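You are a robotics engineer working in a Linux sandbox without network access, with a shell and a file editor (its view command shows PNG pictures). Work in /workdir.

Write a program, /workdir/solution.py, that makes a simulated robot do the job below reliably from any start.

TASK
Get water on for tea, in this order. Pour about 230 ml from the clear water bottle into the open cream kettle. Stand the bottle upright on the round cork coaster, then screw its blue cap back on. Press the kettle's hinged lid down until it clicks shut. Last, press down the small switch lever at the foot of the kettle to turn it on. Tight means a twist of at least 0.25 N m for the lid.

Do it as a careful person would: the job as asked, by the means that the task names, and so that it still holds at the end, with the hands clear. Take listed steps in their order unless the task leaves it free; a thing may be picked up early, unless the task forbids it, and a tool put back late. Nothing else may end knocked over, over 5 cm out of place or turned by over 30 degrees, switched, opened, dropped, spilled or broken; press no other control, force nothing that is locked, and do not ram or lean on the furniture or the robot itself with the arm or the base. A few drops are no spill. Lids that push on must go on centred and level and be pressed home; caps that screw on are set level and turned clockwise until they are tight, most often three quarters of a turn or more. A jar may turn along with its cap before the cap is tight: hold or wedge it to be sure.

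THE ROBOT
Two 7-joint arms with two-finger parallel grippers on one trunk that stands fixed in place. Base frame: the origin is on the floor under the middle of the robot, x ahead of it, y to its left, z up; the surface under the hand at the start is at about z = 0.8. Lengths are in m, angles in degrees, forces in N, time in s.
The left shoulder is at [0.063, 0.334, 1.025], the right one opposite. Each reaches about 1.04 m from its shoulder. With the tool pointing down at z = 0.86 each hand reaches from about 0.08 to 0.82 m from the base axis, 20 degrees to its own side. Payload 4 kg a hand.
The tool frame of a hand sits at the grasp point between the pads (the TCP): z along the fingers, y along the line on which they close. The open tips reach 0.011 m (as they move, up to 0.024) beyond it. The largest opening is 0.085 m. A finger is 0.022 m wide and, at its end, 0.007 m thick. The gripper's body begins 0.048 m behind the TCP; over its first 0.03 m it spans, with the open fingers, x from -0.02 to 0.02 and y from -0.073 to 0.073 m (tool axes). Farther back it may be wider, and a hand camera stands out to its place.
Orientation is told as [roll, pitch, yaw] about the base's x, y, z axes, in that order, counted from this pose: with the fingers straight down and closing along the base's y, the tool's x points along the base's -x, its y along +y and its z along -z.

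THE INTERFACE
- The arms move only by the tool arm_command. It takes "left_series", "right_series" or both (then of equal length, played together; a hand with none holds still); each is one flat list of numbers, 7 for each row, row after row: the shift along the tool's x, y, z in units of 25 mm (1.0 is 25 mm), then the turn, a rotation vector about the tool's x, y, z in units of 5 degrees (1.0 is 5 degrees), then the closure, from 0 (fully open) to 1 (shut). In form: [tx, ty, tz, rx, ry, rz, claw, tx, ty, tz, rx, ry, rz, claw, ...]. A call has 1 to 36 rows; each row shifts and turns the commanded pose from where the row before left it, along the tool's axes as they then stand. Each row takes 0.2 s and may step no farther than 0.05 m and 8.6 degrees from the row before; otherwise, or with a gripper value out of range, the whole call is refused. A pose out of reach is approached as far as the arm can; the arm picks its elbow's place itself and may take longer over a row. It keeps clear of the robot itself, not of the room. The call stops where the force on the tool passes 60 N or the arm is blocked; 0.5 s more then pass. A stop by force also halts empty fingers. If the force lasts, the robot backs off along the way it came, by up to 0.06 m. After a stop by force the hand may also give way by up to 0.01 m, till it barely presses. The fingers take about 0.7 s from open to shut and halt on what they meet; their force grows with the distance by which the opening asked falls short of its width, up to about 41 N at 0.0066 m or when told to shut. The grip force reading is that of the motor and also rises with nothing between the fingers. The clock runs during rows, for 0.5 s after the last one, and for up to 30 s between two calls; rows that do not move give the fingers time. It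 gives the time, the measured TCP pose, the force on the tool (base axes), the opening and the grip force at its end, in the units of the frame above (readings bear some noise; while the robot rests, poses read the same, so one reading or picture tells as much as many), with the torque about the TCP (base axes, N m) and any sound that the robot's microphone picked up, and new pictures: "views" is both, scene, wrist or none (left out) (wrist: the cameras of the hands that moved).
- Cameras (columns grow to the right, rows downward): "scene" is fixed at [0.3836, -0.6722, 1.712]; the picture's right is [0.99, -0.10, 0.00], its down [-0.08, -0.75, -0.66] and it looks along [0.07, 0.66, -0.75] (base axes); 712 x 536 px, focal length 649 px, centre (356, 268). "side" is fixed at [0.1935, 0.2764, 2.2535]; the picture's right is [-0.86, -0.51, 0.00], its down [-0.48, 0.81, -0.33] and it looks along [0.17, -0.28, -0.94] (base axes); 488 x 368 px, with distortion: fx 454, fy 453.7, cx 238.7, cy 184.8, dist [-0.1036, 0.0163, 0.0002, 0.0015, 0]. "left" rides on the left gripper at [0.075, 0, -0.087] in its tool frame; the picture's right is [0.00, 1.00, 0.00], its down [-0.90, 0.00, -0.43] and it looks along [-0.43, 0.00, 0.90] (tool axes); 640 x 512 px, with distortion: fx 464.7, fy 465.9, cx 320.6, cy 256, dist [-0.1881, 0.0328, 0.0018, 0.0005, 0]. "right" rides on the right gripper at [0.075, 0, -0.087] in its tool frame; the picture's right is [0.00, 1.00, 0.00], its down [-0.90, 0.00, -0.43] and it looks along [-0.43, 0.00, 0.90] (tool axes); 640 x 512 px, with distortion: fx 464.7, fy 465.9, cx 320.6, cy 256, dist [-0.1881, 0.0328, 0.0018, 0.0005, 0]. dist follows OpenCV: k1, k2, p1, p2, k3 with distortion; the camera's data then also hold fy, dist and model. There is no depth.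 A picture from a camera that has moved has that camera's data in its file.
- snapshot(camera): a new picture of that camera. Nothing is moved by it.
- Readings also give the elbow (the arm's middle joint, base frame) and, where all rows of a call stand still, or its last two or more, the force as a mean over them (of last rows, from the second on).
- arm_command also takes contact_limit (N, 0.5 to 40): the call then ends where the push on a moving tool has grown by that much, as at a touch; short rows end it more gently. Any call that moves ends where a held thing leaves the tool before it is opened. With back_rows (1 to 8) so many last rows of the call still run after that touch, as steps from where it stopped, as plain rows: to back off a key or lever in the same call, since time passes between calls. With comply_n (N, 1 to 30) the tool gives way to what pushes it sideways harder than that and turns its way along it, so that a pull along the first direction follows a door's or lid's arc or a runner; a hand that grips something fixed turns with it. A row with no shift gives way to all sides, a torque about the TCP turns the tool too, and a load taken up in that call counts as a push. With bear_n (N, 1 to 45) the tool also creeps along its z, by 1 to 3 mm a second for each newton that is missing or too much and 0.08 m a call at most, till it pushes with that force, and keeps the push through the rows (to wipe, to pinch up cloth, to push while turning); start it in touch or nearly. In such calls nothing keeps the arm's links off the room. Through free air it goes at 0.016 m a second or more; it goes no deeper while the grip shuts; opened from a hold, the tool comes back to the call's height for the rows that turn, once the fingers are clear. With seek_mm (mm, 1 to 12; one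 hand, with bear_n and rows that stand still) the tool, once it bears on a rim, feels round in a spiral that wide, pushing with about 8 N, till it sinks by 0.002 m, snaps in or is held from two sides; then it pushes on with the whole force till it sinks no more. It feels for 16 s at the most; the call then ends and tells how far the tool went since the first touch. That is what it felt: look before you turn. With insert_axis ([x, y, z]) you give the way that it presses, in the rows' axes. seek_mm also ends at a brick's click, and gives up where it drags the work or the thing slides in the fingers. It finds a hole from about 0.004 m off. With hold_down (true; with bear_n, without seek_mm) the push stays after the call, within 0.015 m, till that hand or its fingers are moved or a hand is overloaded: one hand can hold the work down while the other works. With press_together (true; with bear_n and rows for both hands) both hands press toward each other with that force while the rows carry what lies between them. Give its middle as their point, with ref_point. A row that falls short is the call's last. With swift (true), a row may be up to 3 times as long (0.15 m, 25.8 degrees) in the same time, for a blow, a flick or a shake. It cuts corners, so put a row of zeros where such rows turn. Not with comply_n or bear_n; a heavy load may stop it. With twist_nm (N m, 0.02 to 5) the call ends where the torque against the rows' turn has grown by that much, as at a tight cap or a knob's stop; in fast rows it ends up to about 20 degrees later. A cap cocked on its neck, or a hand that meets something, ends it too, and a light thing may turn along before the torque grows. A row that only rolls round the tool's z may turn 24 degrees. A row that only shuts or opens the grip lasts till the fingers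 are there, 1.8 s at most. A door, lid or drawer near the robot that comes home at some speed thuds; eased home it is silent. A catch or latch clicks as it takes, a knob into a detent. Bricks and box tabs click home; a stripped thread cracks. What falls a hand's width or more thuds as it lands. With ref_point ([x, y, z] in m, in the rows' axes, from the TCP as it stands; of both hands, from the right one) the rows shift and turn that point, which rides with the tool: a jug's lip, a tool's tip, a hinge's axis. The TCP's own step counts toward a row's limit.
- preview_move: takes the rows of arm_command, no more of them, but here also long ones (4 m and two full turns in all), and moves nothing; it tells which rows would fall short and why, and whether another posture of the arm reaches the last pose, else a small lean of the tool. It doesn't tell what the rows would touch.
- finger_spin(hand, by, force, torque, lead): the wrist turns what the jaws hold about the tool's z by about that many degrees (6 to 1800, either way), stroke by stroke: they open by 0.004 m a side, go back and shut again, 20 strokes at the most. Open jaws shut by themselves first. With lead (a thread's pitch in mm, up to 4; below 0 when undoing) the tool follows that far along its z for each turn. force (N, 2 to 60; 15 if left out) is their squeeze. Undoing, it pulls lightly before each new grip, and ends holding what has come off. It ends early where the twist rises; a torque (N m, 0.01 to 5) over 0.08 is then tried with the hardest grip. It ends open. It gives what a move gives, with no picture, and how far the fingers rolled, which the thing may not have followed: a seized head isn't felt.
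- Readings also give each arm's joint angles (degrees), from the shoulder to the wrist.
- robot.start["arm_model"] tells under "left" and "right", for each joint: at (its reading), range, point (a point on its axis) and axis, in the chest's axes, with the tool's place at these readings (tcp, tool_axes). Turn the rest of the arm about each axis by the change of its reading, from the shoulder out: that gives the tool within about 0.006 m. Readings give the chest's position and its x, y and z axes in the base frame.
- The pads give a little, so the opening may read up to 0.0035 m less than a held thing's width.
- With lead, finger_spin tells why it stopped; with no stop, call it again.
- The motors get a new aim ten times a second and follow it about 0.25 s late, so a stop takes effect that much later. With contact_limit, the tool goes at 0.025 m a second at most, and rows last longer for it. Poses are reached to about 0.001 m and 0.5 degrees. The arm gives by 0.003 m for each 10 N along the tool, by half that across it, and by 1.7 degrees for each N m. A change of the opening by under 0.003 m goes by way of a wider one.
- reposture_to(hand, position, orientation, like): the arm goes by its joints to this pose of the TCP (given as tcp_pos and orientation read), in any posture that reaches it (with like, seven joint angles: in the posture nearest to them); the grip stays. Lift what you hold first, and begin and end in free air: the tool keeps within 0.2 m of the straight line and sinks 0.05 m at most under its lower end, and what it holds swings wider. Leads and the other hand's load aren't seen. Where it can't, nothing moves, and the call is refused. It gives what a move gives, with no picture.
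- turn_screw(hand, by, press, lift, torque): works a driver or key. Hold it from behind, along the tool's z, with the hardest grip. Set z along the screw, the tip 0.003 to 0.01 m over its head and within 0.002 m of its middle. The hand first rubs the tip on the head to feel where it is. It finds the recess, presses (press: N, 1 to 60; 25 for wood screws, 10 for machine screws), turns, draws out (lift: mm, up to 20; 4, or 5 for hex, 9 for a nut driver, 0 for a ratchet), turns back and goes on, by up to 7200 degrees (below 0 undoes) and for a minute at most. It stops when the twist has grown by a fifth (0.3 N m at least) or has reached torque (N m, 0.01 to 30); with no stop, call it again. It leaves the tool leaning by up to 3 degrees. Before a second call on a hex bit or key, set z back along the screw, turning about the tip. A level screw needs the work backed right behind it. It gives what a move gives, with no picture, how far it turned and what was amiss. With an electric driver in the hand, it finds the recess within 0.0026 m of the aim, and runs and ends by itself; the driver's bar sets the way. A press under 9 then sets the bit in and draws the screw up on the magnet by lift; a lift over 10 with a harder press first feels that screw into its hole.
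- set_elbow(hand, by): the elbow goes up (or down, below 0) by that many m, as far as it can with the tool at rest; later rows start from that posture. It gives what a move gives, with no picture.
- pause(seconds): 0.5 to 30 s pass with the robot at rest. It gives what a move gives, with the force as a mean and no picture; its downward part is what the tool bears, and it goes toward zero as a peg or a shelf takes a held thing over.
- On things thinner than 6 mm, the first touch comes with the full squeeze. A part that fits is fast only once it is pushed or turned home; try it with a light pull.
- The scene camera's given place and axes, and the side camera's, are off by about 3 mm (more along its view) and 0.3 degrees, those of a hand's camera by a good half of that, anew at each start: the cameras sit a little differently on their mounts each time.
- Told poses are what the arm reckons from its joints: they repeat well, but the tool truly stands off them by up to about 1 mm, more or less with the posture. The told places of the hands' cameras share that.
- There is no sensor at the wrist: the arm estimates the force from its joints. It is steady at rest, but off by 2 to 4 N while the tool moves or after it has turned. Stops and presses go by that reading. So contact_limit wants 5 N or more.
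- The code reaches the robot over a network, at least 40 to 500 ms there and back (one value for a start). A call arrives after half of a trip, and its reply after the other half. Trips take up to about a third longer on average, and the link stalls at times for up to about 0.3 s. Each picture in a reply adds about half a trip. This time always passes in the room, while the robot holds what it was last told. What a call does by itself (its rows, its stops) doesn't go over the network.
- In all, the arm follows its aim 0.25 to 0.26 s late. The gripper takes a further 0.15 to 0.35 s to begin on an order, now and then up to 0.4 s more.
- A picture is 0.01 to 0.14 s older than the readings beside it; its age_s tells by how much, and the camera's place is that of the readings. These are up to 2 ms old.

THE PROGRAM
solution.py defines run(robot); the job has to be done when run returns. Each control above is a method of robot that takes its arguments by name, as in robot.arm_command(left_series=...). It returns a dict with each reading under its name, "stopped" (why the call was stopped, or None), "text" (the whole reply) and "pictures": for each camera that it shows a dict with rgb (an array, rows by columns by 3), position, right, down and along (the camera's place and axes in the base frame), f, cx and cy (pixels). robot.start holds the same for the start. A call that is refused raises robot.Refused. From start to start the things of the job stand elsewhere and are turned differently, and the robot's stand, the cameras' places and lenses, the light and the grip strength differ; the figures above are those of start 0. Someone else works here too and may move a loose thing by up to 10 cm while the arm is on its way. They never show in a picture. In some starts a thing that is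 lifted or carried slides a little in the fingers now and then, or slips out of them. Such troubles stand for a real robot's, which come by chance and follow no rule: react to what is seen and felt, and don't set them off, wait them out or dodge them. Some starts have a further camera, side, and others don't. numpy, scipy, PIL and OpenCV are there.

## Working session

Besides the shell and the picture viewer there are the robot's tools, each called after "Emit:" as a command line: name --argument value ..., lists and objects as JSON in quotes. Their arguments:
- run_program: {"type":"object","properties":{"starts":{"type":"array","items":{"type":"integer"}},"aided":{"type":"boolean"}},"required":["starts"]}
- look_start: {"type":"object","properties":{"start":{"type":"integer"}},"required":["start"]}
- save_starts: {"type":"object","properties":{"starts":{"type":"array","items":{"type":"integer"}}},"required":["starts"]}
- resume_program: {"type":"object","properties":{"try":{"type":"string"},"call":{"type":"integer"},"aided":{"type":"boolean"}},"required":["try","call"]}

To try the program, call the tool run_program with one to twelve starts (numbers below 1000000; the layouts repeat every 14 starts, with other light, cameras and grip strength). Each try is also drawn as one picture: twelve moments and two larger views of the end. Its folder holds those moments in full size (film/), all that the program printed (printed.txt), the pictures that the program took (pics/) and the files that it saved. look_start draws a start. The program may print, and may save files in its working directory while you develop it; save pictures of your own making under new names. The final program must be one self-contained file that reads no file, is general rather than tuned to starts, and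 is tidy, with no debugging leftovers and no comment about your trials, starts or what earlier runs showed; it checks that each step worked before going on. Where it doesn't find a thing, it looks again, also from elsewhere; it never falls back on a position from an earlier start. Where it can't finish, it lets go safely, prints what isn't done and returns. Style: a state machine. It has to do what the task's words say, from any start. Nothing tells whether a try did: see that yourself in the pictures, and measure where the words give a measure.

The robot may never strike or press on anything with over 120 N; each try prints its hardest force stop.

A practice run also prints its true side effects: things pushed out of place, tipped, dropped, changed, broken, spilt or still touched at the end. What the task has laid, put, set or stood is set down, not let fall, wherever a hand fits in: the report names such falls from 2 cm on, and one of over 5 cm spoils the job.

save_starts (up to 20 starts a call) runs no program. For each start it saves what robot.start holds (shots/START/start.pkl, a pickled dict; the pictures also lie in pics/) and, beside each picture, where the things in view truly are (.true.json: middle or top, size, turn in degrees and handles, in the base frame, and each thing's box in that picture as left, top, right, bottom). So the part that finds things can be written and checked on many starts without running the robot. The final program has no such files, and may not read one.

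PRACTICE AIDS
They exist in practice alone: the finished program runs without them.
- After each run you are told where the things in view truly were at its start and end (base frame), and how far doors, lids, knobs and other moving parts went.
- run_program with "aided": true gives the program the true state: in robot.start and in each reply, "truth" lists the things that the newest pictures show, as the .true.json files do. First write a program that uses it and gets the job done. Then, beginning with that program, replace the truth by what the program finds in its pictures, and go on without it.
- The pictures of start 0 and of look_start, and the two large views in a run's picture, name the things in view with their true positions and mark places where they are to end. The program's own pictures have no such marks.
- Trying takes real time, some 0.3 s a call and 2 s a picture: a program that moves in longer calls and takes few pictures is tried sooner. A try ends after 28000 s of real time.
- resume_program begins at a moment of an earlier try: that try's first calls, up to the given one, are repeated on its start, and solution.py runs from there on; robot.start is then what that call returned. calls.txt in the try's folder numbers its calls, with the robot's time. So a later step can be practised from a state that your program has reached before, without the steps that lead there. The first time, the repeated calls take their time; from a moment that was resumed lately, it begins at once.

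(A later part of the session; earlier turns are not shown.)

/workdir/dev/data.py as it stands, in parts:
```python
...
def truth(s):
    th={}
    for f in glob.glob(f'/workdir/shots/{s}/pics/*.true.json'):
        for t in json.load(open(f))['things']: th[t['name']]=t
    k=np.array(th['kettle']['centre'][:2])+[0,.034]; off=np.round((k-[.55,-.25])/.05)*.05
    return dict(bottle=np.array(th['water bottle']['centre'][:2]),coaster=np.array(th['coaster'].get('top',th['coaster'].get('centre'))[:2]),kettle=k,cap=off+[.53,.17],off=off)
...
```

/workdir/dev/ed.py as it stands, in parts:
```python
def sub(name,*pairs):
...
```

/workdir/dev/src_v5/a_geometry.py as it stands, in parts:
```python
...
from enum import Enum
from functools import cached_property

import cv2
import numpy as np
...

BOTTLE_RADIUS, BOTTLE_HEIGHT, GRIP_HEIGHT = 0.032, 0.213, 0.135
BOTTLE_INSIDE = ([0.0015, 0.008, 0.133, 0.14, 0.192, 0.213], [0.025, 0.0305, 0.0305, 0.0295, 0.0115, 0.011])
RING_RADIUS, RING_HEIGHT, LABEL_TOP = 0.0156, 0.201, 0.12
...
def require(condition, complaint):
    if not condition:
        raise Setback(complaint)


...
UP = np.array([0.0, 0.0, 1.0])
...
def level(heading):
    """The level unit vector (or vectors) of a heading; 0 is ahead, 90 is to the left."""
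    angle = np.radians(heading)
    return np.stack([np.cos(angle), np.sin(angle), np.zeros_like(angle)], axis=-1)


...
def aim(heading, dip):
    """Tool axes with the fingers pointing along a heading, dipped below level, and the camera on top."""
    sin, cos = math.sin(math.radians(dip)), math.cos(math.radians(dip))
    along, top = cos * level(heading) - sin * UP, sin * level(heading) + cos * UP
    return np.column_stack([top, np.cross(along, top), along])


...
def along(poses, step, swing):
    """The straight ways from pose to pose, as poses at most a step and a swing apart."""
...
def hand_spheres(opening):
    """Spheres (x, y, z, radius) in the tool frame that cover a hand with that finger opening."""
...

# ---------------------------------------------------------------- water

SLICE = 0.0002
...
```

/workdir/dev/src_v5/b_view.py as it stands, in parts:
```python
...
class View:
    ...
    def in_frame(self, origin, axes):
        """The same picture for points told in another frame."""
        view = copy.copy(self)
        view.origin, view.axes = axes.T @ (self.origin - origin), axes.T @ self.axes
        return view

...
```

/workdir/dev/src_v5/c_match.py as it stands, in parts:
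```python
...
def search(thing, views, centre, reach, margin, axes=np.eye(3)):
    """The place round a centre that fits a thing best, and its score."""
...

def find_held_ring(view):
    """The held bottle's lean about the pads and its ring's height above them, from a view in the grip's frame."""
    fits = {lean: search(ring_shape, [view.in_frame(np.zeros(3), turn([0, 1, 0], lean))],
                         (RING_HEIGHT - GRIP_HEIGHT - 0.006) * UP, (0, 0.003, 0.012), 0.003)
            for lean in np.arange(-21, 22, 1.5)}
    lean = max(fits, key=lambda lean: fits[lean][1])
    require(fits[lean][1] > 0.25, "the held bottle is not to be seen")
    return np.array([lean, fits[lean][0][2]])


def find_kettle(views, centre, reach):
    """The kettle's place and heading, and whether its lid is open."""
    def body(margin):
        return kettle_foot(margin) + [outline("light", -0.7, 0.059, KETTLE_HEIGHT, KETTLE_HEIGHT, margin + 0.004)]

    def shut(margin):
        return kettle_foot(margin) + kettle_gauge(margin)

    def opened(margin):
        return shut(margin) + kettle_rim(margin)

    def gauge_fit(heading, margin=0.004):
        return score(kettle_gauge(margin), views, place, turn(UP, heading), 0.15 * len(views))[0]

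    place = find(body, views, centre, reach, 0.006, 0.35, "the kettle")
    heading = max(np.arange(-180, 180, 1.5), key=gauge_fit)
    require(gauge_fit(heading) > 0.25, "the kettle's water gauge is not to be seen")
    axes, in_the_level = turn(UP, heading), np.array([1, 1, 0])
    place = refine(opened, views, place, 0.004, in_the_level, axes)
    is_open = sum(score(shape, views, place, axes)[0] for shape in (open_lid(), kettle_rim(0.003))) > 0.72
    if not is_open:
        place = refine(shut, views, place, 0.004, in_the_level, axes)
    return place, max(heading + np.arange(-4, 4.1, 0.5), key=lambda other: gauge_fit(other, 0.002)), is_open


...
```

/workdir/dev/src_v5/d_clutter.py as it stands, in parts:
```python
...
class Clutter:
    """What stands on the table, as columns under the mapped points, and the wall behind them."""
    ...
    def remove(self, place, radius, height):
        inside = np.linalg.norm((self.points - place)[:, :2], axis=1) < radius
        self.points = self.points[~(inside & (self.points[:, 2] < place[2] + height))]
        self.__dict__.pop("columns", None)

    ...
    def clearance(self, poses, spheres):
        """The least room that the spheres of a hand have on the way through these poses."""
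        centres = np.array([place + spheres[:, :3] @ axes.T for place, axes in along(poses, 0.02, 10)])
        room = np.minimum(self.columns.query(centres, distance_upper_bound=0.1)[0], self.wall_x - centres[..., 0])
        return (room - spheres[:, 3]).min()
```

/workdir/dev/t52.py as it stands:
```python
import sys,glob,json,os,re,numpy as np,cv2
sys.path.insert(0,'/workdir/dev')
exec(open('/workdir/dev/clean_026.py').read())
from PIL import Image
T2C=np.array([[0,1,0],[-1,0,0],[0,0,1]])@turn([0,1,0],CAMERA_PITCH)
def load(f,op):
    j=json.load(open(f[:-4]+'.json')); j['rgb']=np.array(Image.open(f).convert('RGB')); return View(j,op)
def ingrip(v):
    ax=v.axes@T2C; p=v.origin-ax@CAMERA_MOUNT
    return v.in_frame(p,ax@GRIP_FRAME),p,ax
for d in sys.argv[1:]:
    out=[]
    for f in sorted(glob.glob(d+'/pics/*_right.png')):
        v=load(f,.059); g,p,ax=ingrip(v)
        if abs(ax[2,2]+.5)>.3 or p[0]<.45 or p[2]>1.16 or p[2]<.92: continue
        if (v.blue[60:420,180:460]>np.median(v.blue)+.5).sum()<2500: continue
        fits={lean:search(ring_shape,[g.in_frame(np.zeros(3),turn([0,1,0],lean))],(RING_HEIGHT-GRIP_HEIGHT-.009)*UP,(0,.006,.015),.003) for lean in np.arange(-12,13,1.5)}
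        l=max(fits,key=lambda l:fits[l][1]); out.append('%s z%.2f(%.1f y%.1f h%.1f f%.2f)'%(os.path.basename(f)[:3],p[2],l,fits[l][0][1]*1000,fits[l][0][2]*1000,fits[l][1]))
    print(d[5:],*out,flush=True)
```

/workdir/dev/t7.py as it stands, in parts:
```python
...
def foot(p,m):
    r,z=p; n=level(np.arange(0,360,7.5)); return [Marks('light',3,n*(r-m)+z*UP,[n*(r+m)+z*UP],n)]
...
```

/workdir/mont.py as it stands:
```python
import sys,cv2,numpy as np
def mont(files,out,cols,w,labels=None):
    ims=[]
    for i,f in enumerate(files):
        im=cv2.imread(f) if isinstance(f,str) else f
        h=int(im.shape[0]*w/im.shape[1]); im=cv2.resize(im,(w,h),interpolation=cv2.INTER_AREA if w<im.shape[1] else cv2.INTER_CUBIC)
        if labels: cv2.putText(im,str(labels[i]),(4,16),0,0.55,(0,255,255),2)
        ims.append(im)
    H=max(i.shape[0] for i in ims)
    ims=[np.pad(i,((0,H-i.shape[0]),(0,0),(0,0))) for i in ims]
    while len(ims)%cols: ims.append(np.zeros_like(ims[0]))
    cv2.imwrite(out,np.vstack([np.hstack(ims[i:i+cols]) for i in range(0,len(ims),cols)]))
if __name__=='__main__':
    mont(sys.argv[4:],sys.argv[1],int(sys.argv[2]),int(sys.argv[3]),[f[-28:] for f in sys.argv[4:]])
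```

```bash
cd /workdir; cat dev/dry.py | head -90; cat dev/mc.sh; cat dev/clouds.py
```

```text
"""kinematic dry run with faked perception"""
from data import *
import random
S0=pickle.load(open('/workdir/shots/0/start.pkl','rb'))
def links(a,j):
    axes, shift, P = np.eye(3), np.zeros(3), []
    for p,r in zip(a.points,Rotation.from_rotvec(a.directions*(j-a.at)[:,None],degrees=True).as_matrix()):
        P.append(axes@p+shift); shift,axes=shift+axes@(p-r@p),axes@r
    return np.array(P),(axes@a.tcp+shift,axes@a.tool)
def balls(a,j):
    P,(p,R)=links(a,j); h=hand_spheres(.06)
    return np.vstack([np.c_[p+h[:,:3]@R.T,h[:,3]],np.c_[np.linspace(P[1],P[3],8),[.06]*8],np.c_[np.linspace(P[3],P[5],7),[.055]*7]])
class R:
    class Refused(Exception): pass
    def __init__(s,off):
        s.start=S0; s.off=off; s.arm={h:Arm(S0,h) for h in('left','right')}; s.q={h:np.array(S0[h+'_joint angles']) for h in s.arm}; s.w={h:.085 for h in s.arm}; s.job=None; s.stat={}; s.last=None
    def reply(s,stopped=None,text=''):
        s.t=getattr(s,'t',0)+2; r={'stopped':stopped,'text':text,'fingers rolled':270,'clock':s.t}
        for h in s.arm:
            p,A=links(s.arm[h],s.q[h])[1]; r[h+'_tcp_pos']=p; r[h+'_orientation']=Rotation.from_matrix(A@FINGERS_DOWN).as_euler('xyz',degrees=True); r[h+'_joint angles']=s.q[h]; r[h+'_gripper_width']=s.w[h]
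        return r
    def watch(s,h):
        B={k:balls(s.arm[k],s.q[k]) for k in s.arm}; b=B[h]; j=s.q[h]; rg=s.arm[h].range
        shelf=np.hypot(np.maximum(.545+s.off[0]-b[:,0],0),np.maximum(1.465-b[:,2],0))-b[:,3]
        v=dict(arms=(np.linalg.norm(B['left'][:,None,:3]-B['right'][None,:,:3],axis=2)-B['left'][:,None,3]-B['right'][None,:,3]).min()*1000+5,shelf=shelf.min()*1000-5,wall=((b[:,1]-b[:,3]).min()+.78-s.off[1])*1000-50,
               mast=(apart(links(s.arm[h],j)[0][3],MAST)-.16)*1000,elbow=(links(s.arm[h],j)[0][3][2]-1.1)*1000,joint=min((j-rg[:,0]).min(),(rg[:,1]-j).min())-2)
        for k,x in v.items():
            if x<0: key=(s.state,h[0],k); s.stat[key]=min(s.stat.get(key,0),round(x))
    def arm_command(s,left_series=None,right_series=None,**kw):
        h='left' if left_series else 'right'; rows=np.reshape(left_series or right_series,(-1,7)); a=s.arm[h]; p,A=links(a,s.q[h])[1]
        stop=None
        if 'bear_n' in kw: rows=rows*1; rows[0,2]=0 if 'seek_mm' not in kw else .0062/.025
        if 'contact_limit' in kw and kw['contact_limit']!=12: rows=rows[:0 if s.last=='touch' else max(len(rows)-(10 if s.w[h]>.05 else 4),0)]; stop='touch'
        s.last=stop; s.pressed=s.pressed or (stop and s.state=='shut_lid')
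        for r in rows:
            assert np.linalg.norm(r[:3])<=2 and np.linalg.norm(r[3:6])<=1.72
            new=(p+A@r[:3]*.025,A@turn(r[3:6],5))
            for m in along([(p,A),new],.012,2.5)[1:]: s.q[h]=a.step(a.step(s.q[h],m)[0],m)[0]
            p,A=new; s.watch(h)
            w=.085*(1-r[6])
            if r[6]==1: w=.0315 if h=='left' else .06 if s.state in('take_bottle','pour','stand_bottle','set_cap','screw_cap','recover') else 0
            s.w[h]=w
        return s.reply(stop,'heard: click')
    def reposture_to(s,hand,position,orientation,like):
        a=s.arm[hand]; pose=(np.array(position),Rotation.from_euler('xyz',orientation,degrees=True).as_matrix()@FINGERS_DOWN); j=np.array(like,float)
        for i in range(30): j=a.step(j,pose)[0]
        s.q[hand]=j; s.watch(hand); s.notes.append(s.state[:6]+hand[0]) if like!=list(map(float,HOME_POSTURE)) else 0; return s.reply()
    def pause(s,seconds): return s.reply()
    def set_elbow(s,**k): return s.reply()
    def finger_spin(s,**k): return s.reply('torque')
class NoView:
    def in_frame(s,*a): return s
Hand.look=lambda s:NoView()
def dry(n,move=None,rng=None):
    T=truth(n); true={k:np.array([*T[k],.8]) for k in('bottle','coaster','kettle','cap')}; r=R(T['off']); r.notes=[]
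    pts=np.load(f'/workdir/dev/cloud_{n}.npy')
    if 'OFF' in os.environ:
        d=np.r_[np.array(eval(os.environ['OFF']))-T['off'],0]; pts=pts+d; true={k:v+d for k,v in true.items()}; T['off']=r.off=T['off']+d[:2]
    cl=Clutter(pts); cl.remove(true['bottle'],.048,.24); cl.remove(true['cap'],.028,.05); pts=cl.points
    if move=='all':
        off=np.array([rng.choice((0,.05,.1)),rng.choice((0,.05,.1))]); d=np.r_[off-T['off'],0]; pts=pts+d; true={k:v+d for k,v in true.items()}; T['off']=r.off=off
        for k,box,rad in(('bottle',(.58,.72,-.06,.15),.032),('coaster',(.37,.52,.2,.35),.05)):
            while 1:
                c=np.array([rng.uniform(*box[:2])+off[0],rng.uniform(*box[2:])+off[1],.8])
                if np.linalg.norm((pts-c)[:,:2],axis=1).min()>rad+.018 and apart(c,true['cap'])>rad+.035: true[k]=c; break
    elif move:
        while 1:
            c=true[move]+level(rng.uniform(0,360))*rng.uniform(.04,.1); rad={'bottle':.032,'coaster':.05,'cap':.016}[move]
            if .318+T['off'][0]+rad<c[0]<.746+T['off'][0]-rad and np.linalg.norm((pts-c)[:,:2],axis=1).min()>rad+.01 and all(apart(c,true[k])>rad+.05 for k in true if k!=move): true[move]=c; break
    import data; g=vars(data); g['map_clutter']=lambda sw:pts; g['find_kettle']=lambda *a:(true['kettle'],90,not(r.state=='shut_lid' and r.w['right']>0 and r.pressed)); r.pressed=False; g['is_capped']=lambda *a:True; lit=iter([False,True]); g['is_lit']=lambda *a:next(lit)
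    def fake(thing,views,centre,reach,margin,axes=None):
        if reach==TABLE_REACH: return {'ring_shape':true['bottle']+RING_HEIGHT*UP,'cap_shape':true['cap'],'coaster_shape':true['coaster']}[thing.__name__].copy(),1
        if thing.__name__=='water_shape': return centre+(-.009 if r.state=='take_bottle' else 0)*UP,1
        return np.array(centre),1
    g['search']=fake; g['spot']=lambda t,*a:true[a[-1][4:]].copy(); g['find_held_ring']=lambda v:np.array([0,.066])
    job=Job(r); st=State.START; keys=[]
    so=job.set_out; job.set_out=lambda *a,**k:keys.append(so(*a,**k)) or keys[-1]
    t=time.time()
    try:
        while st: r.state=st.value; st=getattr(job,st.value)()
    except Setback as e: print('  SETBACK',st.value,e)
    print(n,move and [T['off'].tolist()]+[(k,(true[k][:2]-T['off']).round(2).tolist()) for k in(('bottle','coaster') if move=='all' else (move,))] or '',keys,r.notes,{'/'.join(k):v for k,v in r.stat.items()},round(time.time()-t))
if __name__=='__main__':
    for n in map(int,sys.argv[2:]): dry(n%14,None if sys.argv[1]=='-' else sys.argv[1],random.Random(n+int(os.environ.get('SEED',0))))
#!/bin/bash
cd /workdir/dev; export OMP_NUM_THREADS=1
python3 dry.py all $(seq 0 ${1:-79}) > d1.txt 2>&1 & python3 dry.py all $(seq 100 $((100+${1:-79}))) > d2.txt 2>&1; wait
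cat d1.txt d2.txt | tr -d "'," > mc.txt; grep -c bottle mc.txt; grep -A1 'SETBACK\|Error' mc.txt | grep -v '^--' | cut -c1-200; echo; grep -- ': -[1-9][0-9]' mc.txt | sed -E 's/\[[a-z_ ]*\] \{/{/' | cut -c1-220
from data import *
for s in map(int,sys.argv[1:]):
    V=survey(s); np.save(f'/workdir/dev/cloud_{s}.npy',map_clutter([V[:5],V[5:]]))
```

```bash
cd /workdir; a=runs/026_start127/pics; ls $a | grep png | sed -n '15,30p' | tr '\n' ' '; python3 mont.py v/m.png 3 520 $a/035_right.png $a/038_right.png $a/040_right.png $(ls $a/*_left.png | sed -n '8,10p')
```

```text
035_right.png 038_right.png 040_right.png 044_right.png 048_right.png 050_right.png 068_right.png 071_left.png 073_left.png 076_left.png 083_left.png 084_left.png 093_right.png 096_right.png 098_right.png 100_right.png 
```

View /workdir/v/m.png

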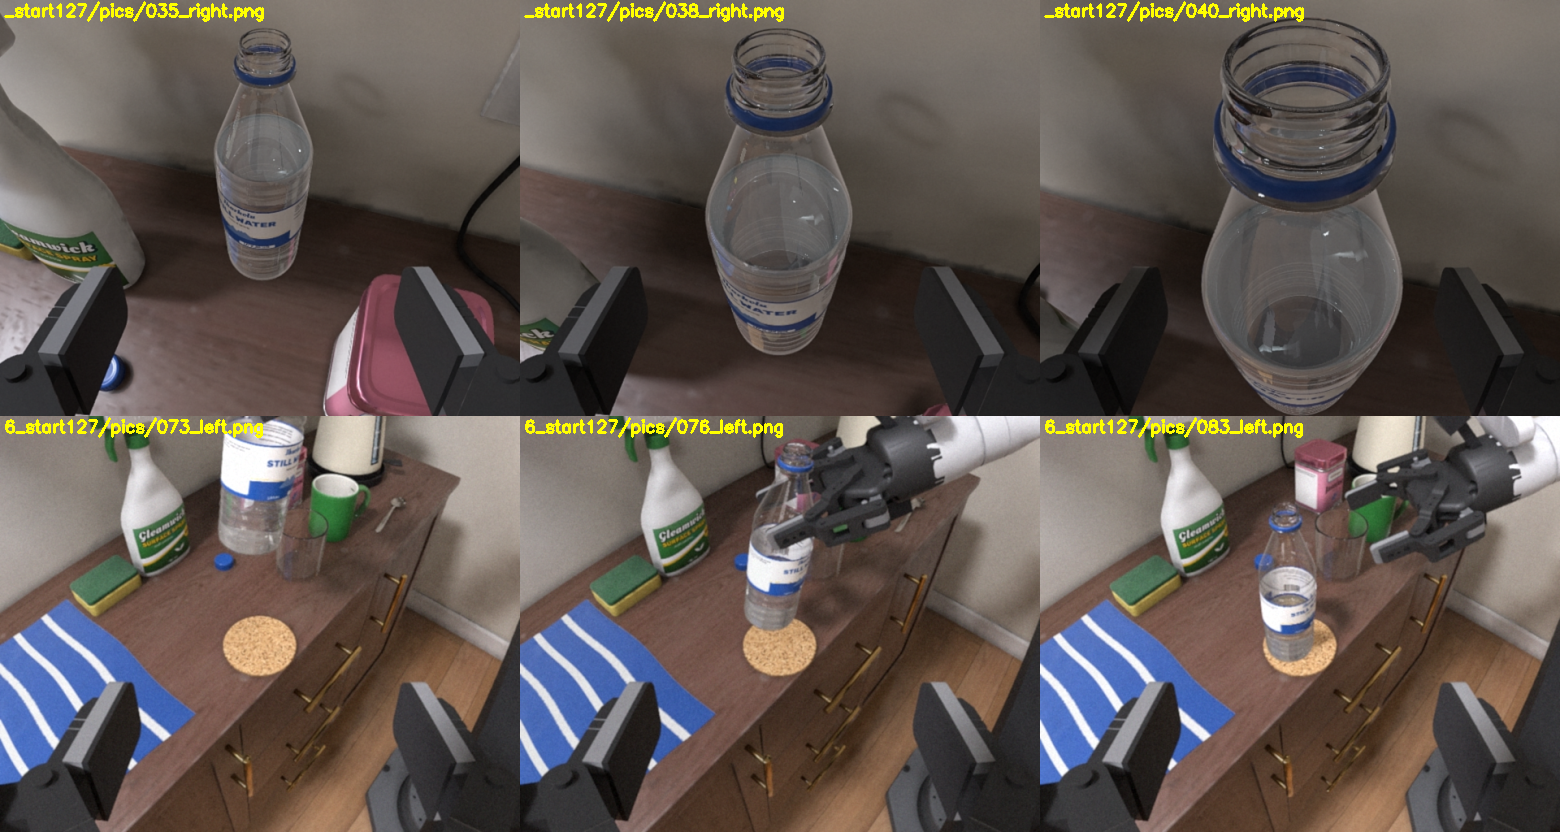

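```bash
cd /workdir/dev; cat > t53.py <<'EOF'
from data import *
for n in range(14):
    T=truth(n); b=np.array([*T['bottle'],.8]); cl=Clutter(np.load(f'cloud_{n}.npy')); cl.remove(b,.048,.24); cl.remove(np.array([*T['cap'],.8]),.028,.05)
    out=[]
    for h,dip in ((.135,30),(.115,30),(.11,30),(.105,30),(.1,30),(.11,25),(.1,25),(.11,35)):
        R={}
        for hd in range(-30,75,5):
            A=aim(hd,dip); g=b+h*UP-.003*level(hd); hi=b+.135*UP-.15*aim(hd,30)[:,2]
            R[hd]=cl.clearance([(hi+.1*UP,A),(hi,A),(g+.01*UP-.05*A[:,2],A),(g,A)],hand_spheres(.085))
        k=max(R,key=lambda k:(min(R[k]//.004,3),-abs(k-15))); out.append('%3d@%3d'%(R[k]*1000,k))
    print('%2d'%n,(T['bottle']-T['off']).round(3),*out,sep=' | ')
EOF
python3 t53.py; python3 - <<'EOF'
import json,glob
th={}
for f in glob.glob('/workdir/shots/[0-4]/pics/*.true.json'):
    for t in json.load(open(f))['things']:
        if '/0/' in f or t['name'] not in th: th[t['name']+str(t['size'][0])]=(t.get('centre'),t['size'])
print({k:v for k,v in th.items() if v[0] and v[0][2]<1.1})
EOF
```

```text
 0 | [ 0.716 -0.034] |   5@-25 |   1@-30 |  -1@-30 |  -2@-30 |  -6@-30 |  -4@-30 | -15@-25 |   1@-30
 1 | [0.673 0.077] |  27@ 15 |  12@ 15 |   8@ 20 |   9@-10 |   8@-10 |   9@-10 |   6@-10 |  13@ 15
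 2 | [0.669 0.081] |  31@ 15 |  14@ 15 |  12@ 20 |  12@  0 |  12@ -5 |  12@  0 |   8@  0 |  15@ 15
 3 | [0.601 0.12 ] |  16@ 15 |  12@ 25 |  12@ 25 |  14@ 30 |  13@ 30 |  12@ 25 |  12@ 30 |  12@ 25
 4 | [0.652 0.063] |  14@ 15 |   6@-25 |   4@-25 |   7@-30 |   7@-30 |   4@-25 |   4@-25 |   4@-25
 5 | [0.702 0.068] |  27@ 15 |  15@ 15 |  12@ 15 |  12@ 10 |   8@ 15 |   8@ 10 |  10@-15 |  19@ 15
 6 | [0.691 0.066] |  22@ 15 |  10@ 15 |   9@-20 |   8@-20 |   4@-15 |   8@-20 |   5@-20 |  13@ 15
 7 | [ 0.697 -0.008] |  19@ 15 |   9@-30 |   4@-30 |   0@-30 |  -3@-25 |   1@-30 |  -7@-25 |   8@-25
 8 | [0.655 0.061] |  17@ 15 |   9@-30 |   8@-30 |   6@-30 |   6@-30 |   7@-30 |   6@-30 |   8@-30
 9 | [0.693 0.023] |  15@  0 |   5@ -5 |   2@ -5 |  -1@ -5 |  -6@ -5 |  -3@ -5 |  -9@-10 |   7@ -5
10 | [0.712 0.127] |  -3@ 15 |  -3@ 20 |  -5@ 15 |  -5@ 15 |  -5@ 15 |  -5@ 15 |  -5@ 15 |  -4@ 15
11 | [ 0.696 -0.037] |  13@  0 |  -3@  5 |  -8@ 10 | -10@ 35 | -14@ 35 | -11@ 35 | -13@ 40 |  -2@ 10
12 | [0.61  0.106] |  26@ 15 |  18@ 15 |  14@ 15 |  13@ 10 |   8@ 15 |  12@ 10 |   7@ 15 |  17@ 15
13 | [0.695 0.015] |  12@  0 |   5@-10 |   1@-10 |  -2@ -5 |  -6@ -5 |  -3@ -5 | -10@ -5 |   4@ -5Traceback (most recent call last):
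  File "<stdin>", line 5, in <module>
KeyError: 'size'
```

```bash
cd /workdir; ls runs/028_start125/pics runs/029_start125/pics | tr '\n' ' '; python3 dev/t52.py runs/028_start125 runs/029_start125; sed -n '33,64p' runs/026_start127/calls.txt | tr '\n' ';'; python3 - <<'EOF'
import json,glob
th={}
for f in glob.glob('/workdir/shots/[0-4]/pics/*.true.json'):
    for t in json.load(open(f))['things']:
        if 'size' in t and 'centre' in t and t['centre'][2]<1.1 and '/0/' in f: th[t['name']+str(t['size'][0])]=(t.get('centre'),t['size'])
print(th)
EOF
```

```text
runs/028_start125/pics: 069_right.json 069_right.png 071_right.json 071_right.png 072_scene.json 072_scene.png  runs/029_start125/pics: 076_right.json 076_right.png 077_scene.json 077_scene.png 028_start125 069 z1.14(-6.0 y3.1 h53.0 f0.78) 071 z1.14(-6.0 y3.1 h53.0 f0.80)
029_start125 076 z1.13(-6.0 y3.2 h52.8 f0.81)
33 87.5 s arm_command;34 89.3 s arm_command;35 89.4 s snapshot;36 91.8 s arm_command;37 95.1 s arm_command;38 95.1 s snapshot;39 98.8 s arm_command;40 98.9 s snapshot;41 104.1 s arm_command;42 111.9 s arm_command;43 114.2 s arm_command;44 116.7 s pause;45 119.3 s pause;46 121.8 s pause;47 124.4 s pause;48 127.0 s pause;49 129.5 s pause;50 130.8 s pause;51 136.7 s arm_command;52 138.3 s pause;53 138.3 s snapshot;54 144.9 s reposture_to;55 144.9 s snapshot;56 152.3 s arm_command;57 152.4 s snapshot;58 155.0 s arm_command;59 155.1 s snapshot;60 156.3 s arm_command;61 160.0 s arm_command;62 161.6 s arm_command;63 162.8 s arm_command;64 164.5 s arm_command;{'water bottle0.064': ([0.716, -0.034, 0.906], [0.064, 0.064, 0.213]), 'kettle0.219': ([0.55, -0.284, 0.914], [0.219, 0.156, 0.196]), 'lid0.082': ([0.58, -0.04, 0.907], [0.082, 0.082, 0.018]), 'mug0.116': ([0.44, -0.04, 0.847], [0.116, 0.078, 0.095]),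 'tumbler0.08': ([0.43, 0.1, 0.846], [0.08, 0.078, 0.092]), 'teaspoon0.14': ([0.385, -0.15, 0.807], [0.14, 0.029, 0.014]), 'tea tin0.074': ([0.58, -0.04, 0.856], [0.074, 0.074, 0.113]), 'spray bottle0.111': ([0.62, 0.23, 0.935], [0.111, 0.058, 0.27])}
```

Emit:
resume_program --try "026_start125" --call 57

```text
start 125: the program crashed; ended at 142 s after 3 calls; force stops 0; side effects: water tipped; spilled 67 ml or g; something was spilt; picture: runs/030_start125/film.png
truly, at the start (base frame, m): water bottle middle [0.745, 0.015, 0.906], turned -173.0 degrees; kettle middle [0.6, -0.283, 0.914], turned -90.0 degrees; coaster top [0.499, 0.287, 0.806], turned 32.0 degrees; kettle lid middle [0.601, -0.305, 1.072], turned to 82.0 degrees (shut 0.0, open 82.0); kettle switch middle [0.503, -0.307, 0.838], turned to 0.0 degrees (shut 0.0, open 14.0); spray bottle trigger middle [0.67, 0.267, 1.025], turned to -0.0 degrees (shut 0.0, open 20.0); tumbler middle [0.48, 0.1, 0.846], turned -90.0 degrees; mug middle [0.49, -0.04, 0.847], turned -120.0 degrees; teaspoon middle [0.435, -0.15, 0.807], turned -85.0 degrees; lid middle [0.63, -0.04, 0.907], turned -90.0 degrees
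truly, at the end (base frame, m): water bottle middle [0.662, -0.14, 0.832], turned -116.0 degrees; kettle middle [0.6, -0.283, 0.914], turned -90.0 degrees; coaster top [0.499, 0.287, 0.806], turned 32.0 degrees; kettle lid middle [0.601, -0.305, 1.072], turned to 81.9 degrees (shut 0.0, open 82.0); kettle switch middle [0.503, -0.307, 0.838], turned to 0.0 degrees (shut 0.0, open 14.0); lid middle [0.64, -0.043, 0.907], turned -79.0 degrees; mug middle [0.489, -0.04, 0.847], turned -119.0 degrees; kettle base plug middle [0.795, -0.11, 0.98], turned -90.0 degrees; tea tin middle [0.64, -0.043, 0.856], turned -79.0 degrees; tumbler middle [0.48, 0.1, 0.846], turned -90.0 degrees; teaspoon middle [0.435, -0.15, 0.807], turned -85.0 degrees; kettle base cord middle [0.752, -0.145, 0.838]; kettle base middle [0.6, -0.252, 0.811], turned -90.0 degrees; spray bottle trigger middle [0.67, 0.267, 1.025], turned to -0.0 degrees (shut 0.0, open 20.0); lid middle [0.58, 0.17, 0.806], turned -90.0 degrees; spray bottle middle [0.67, 0.23, 0.935], turned -90.0 degrees
truly, parts that move: kettle lid turns from 0 (shut) to 82 (open) degrees: 82 at the start, 81.8 to 82 on the way, 81.9 at the end; kettle switch turns from 0 (shut) to 14 (open) degrees: 0 at the start, 0 to 0 on the way, 0 at the end; spray bottle trigger turns from 0 (shut) to 20 (open) degrees: -0 at the start, -0 to -0 on the way, -0 at the end
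{'clock': 142.1, 'right_tcp_pos': [0.5286, -0.0688, 1.1319], 'right_orientation': [-0.2, 58.2, -174.0], 'right_gripper_width': 0.0, 'right_grip_force': 18.3, 'right_contact_force': [0.0, 0.1, -1.1], 'right_wrist_torque': [0.11, -0.16, -0.01]}
Traceback (most recent call last):
  File "solution.py", line 7, in run
    print([{k:v for k,v in t.items() if k!='box'} for t in s['truth'] if t['name']=='water bottle'])
                                                           ~^^^^^^^^^
KeyError: 'truth'
```

```bash
cd /workdir/dev; cat > t54.py <<'EOF'
from data import *
S=hand_spheres(.085)
def boxd(c,lo,hi): return np.linalg.norm(np.maximum(np.maximum(lo-c,c-hi),0),axis=-1)
def cyld(c,xy,r,top): return np.hypot(np.maximum(np.linalg.norm(c[...,:2]-xy,axis=-1)-r,0),np.maximum(c[...,2]-top,0))
for n in range(14):
    T=truth(n); b=np.array([*(T['bottle']-T['off']),.8]); out=[]
    for h,dip,back in ((.135,30,0),(.12,30,0),(.11,30,0),(.11,35,.004),(.1,35,.004),(.11,40,.006)):
        R={}
        for hd in range(-30,75,5):
            A=aim(hd,dip); g=b+h*UP-back*level(hd); c=np.array([p+S[:,:3]@A.T for p,_ in along([(g-.15*A[:,2],A),(g,A)],.01,5)])
            d={'tin':boxd(c,np.array([.539,-.081,.8]),np.array([.621,.001,.916])),'tumb':cyld(c,[.43,.1],.04,.892),'mug':cyld(c,[.44,-.04],.055,.895),'spray':boxd(c,np.array([.591,.175,.8]),np.array([.649,.285,1.07])),'wall':.746+.012-c[...,0],'ket':cyld(c,[.55,-.25],.08,1.02)}
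            k=min(d,key=lambda k:(d[k]-S[:,3]).min()); m=d[k]-S[:,3]; i=np.unravel_index(m.argmin(),m.shape)[1]; R[hd]=(m.min(),k,i)
        k=max(R,key=lambda k:(min(R[k][0]//.004,3),-abs(k-15))); out.append('%3d@%3d %4s%3d'%(R[k][0]*1000,k,R[k][1][:4],R[k][2]))
    print('%2d'%n,b[:2].round(3),*out,sep='|')
print({i:s.round(3).tolist() for i,s in enumerate(S) if i in(0,1,10,11,12,13,15,18,19,20,21)})
EOF
python3 t54.py
```

```text
 0|[ 0.716 -0.034]| 14@ 15  tin  9|  5@-30 wall 14|  0@-30  tin  9|  6@-30  tin  9|  0@-30  tin  9|  8@ 30  tin  9
 1|[0.673 0.077]| 34@ 15  tin 28| 21@ 15  tin 28| 12@ 15  tin 28| 15@ 15  tin 28| 11@ 20  tin 28| 19@ 15  tin 28
 2|[0.669 0.081]| 31@ 15 spra 17| 20@ 15  tin 28| 12@ 15  tin 28| 14@ 15  tin 28| 13@ 25  tin 27| 18@ 15  tin 28
 3|[0.601 0.12 ]| 13@ 40 spra 14| 13@ 40 spra 14| 13@ 40 spra 14| 13@ 35 spra 14| 13@ 35 spra 14| 15@ 35 spra 14
 4|[0.652 0.063]| 23@ 15  tin 27| 12@ 20  tin  9|  5@ 20  tin 27|  6@ 20  tin 27|  0@-15  tin 27| 12@ 25  tin  9
 5|[0.702 0.068]| 30@ 15 wall 24| 23@ 15  tin  9| 19@ 15  tin  9| 22@ 15  tin  9| 18@ 15  tin  9| 27@ 15  tin  9
 6|[0.691 0.066]| 30@ 15  tin  9| 21@ 15  tin  9| 17@ 15  tin  9| 20@ 15  tin  9| 16@ 15  tin  9| 25@ 15  tin  9
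 7|[ 0.697 -0.008]| 14@ 15  tin  9| 12@-20  tin  0|  5@-25  tin 28|  8@-20  tin  0| -2@-15  tin  0| 13@-15  tin  0
 8|[0.655 0.061]| 25@ 15  tin 27| 12@ 15  tin 27|  4@ 15  tin 27|  8@ 20  tin 27|  0@ 20  tin 27| 11@ 20  tin 27
 9|[0.693 0.023]| 14@ 15  tin  9| 16@ -5  tin  9|  8@ -5  tin  0| 13@ -5  tin  0|  5@ -5  tin  0| 15@  0  tin  9
10|[0.712 0.127]|  4@ 35 spra 17|  4@ 35 spra 17|  4@ 35 spra 17|  4@ 35 spra 17|  4@ 35 spra 17|  4@ 35 spra 17
11|[ 0.696 -0.037]| 14@ 15  tin  9|  4@-30  tin  9| -3@-30  tin  9|  4@-30  tin  9| -3@-30  tin  0|  8@-25  tin  9
12|[0.61  0.106]| 14@ 15 spra 14| 14@ 15 spra 14| 14@ 15 spra 14| 15@ 15 spra 14| 15@ 15 spra 14| 15@ 15 spra 14
13|[0.695 0.015]| 14@ 15  tin  9| 16@-10  tin  0|  4@ -5  tin  9| 12@-10  tin 28|  4@-10  tin 28| 15@ -5  tin  0
{0: [0.0, 0.0, -0.09, 0.04], 1: [0.0, 0.0, -0.12, 0.04], 10: [0.08, 0.0, -0.1, 0.021], 11: [-0.005, -0.048, 0.005, 0.007], 12: [-0.005, -0.048, -0.007, 0.007], 13: [-0.005, -0.048, -0.019, 0.007], 15: [0.005, -0.048, -0.007, 0.007], 18: [0.0, -0.06, -0.055, 0.017], 19: [0.0, -0.06, -0.075, 0.017], 20: [0.055, -0.026, -0.148, 0.022], 21: [-0.005, 0.048, 0.005, 0.007]}
```

```bash
cd /workdir; python3 - <<'EOF'
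import sys; sys.path.insert(0,'dev')
from data import *
ims=[]
for f in ('runs/026_start127/pics/076_left.png','runs/026_start127/pics/083_left.png'):
    im=cv2.imread(f); ims.append(cv2.resize(im[0:330,240:640],None,fx=2,fy=2,interpolation=cv2.INTER_CUBIC))
cv2.imwrite('v/m.png',np.hstack(ims))
EOF
```

```text
(no output)
```

View /workdir/v/m.png

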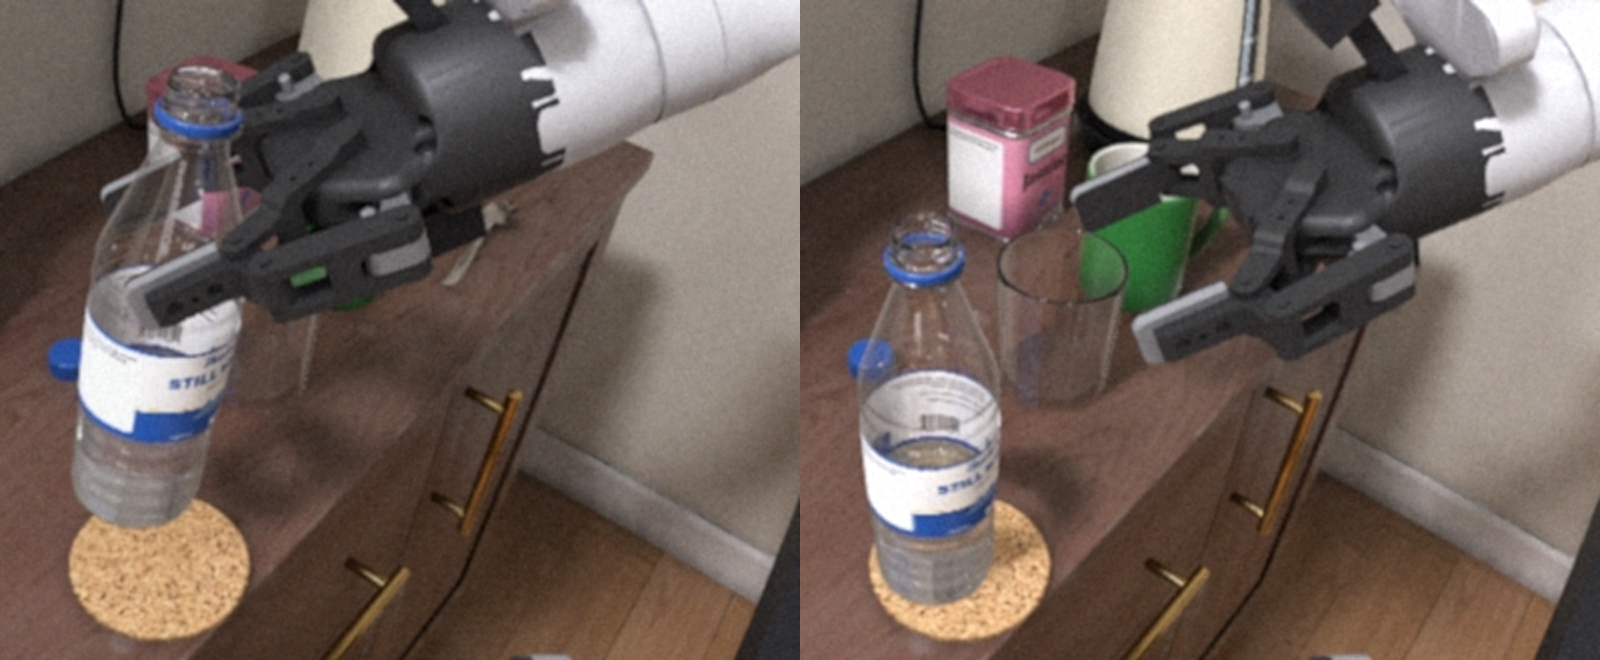

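```bash
cd /workdir/dev; cat ed.py; cat > /tmp/e.py <<'EOF'
import sys; sys.path.insert(0,'/workdir/dev')
from ed import sub
sub('a',
"from functools import cached_property\n","from functools import cached_property\nfrom typing import NamedTuple\n",
"BOTTLE_RADIUS, BOTTLE_HEIGHT, GRIP_HEIGHT = 0.032, 0.213, 0.135","BOTTLE_RADIUS, BOTTLE_HEIGHT = 0.032, 0.213",
'''# ---------------------------------------------------------------- water
''','''class Grip(NamedTuple):
    """How a hand has the upright bottle: its dip, its height over the foot, and how far short of the axis it is."""
    dip: float
    height: float
    short: float

    @classmethod
    def by_ring(cls, dip, ring):
        """The grip that has the bottle's ring at that place in the tool frame."""
        ahead, _, above = aim(0, dip) @ ring
        return cls(dip, RING_HEIGHT - above, ahead)

    def on_axis(self, height):
        """In the tool frame, the bottle's axis at that height over its foot."""
        return aim(0, self.dip).T @ [self.short, 0, height - self.height]

    def pose(self, foot, heading, back=0.0):
        """The hand's pose with the bottle's foot there, or that far back on its way to it."""
        place = foot + self.height * UP - self.short * level(heading)
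        return place - back * aim(heading, LOW_GRIP.dip)[:, 2], aim(heading, self.dip)


LOW_GRIP = Grip(35, 0.115, 0.004)      # well below the bottle's shoulder, so that it still holds after a slide
STEADYING_GRIP = Grip(18, 0.128, 0.005)   # leaves the neck free for the other hand


# ---------------------------------------------------------------- water
''')
sub('c',('def find_held_ring(view):','def find_kettle('),'''def find_grip(view):
    """How the bottle has turned about the pads and slid between them, by its ring in a view in the tool frame."""
    expected = np.array([LOW_GRIP.short, 0, RING_HEIGHT - LOW_GRIP.height - 0.018])
    fits = {dip: search(ring_shape, [view.in_frame(np.zeros(3), aim(0, dip).T)], expected, (0, 0.006, 0.024), 0.003)
            for dip in LOW_GRIP.dip + np.arange(-21, 22, 1.5)}
    dip = max(fits, key=lambda dip: fits[dip][1])
    require(fits[dip][1] > 0.25, "the held bottle is not to be seen")
    return Grip(dip, RING_HEIGHT - fits[dip][0][2], LOW_GRIP.short)


''')
EOF
python3 /tmp/e.py; grep -n "def find_kettle" -B4 src/c_match.py
```

```text
def sub(name,*pairs):
    p='/workdir/dev/'+(name if name.endswith('.py') else {'a':'src/a_geometry.py','b':'src/b_view.py','c':'src/c_match.py','d':'src/d_clutter.py','e':'src/e_hand.py','f':'src/f_job.py'}[name]); s=open(p).read()
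    for a,b in zip(pairs[::2],pairs[1::2]):
        if isinstance(a,tuple):
            i=s.index(a[0]); j=s.index(a[1],i+1) if a[1] else len(s); s=s[:i]+b+s[j:]
        else:
            assert s.count(a)==1,(s.count(a),a); s=s.replace(a,b)
    open(p,'w').write(s)
168-    require(fits[dip][1] > 0.25, "the held bottle is not to be seen")
169-    return Grip(dip, RING_HEIGHT - fits[dip][0][2], LOW_GRIP.short)
170-
171-
172:def find_kettle(views, centre, reach):
```

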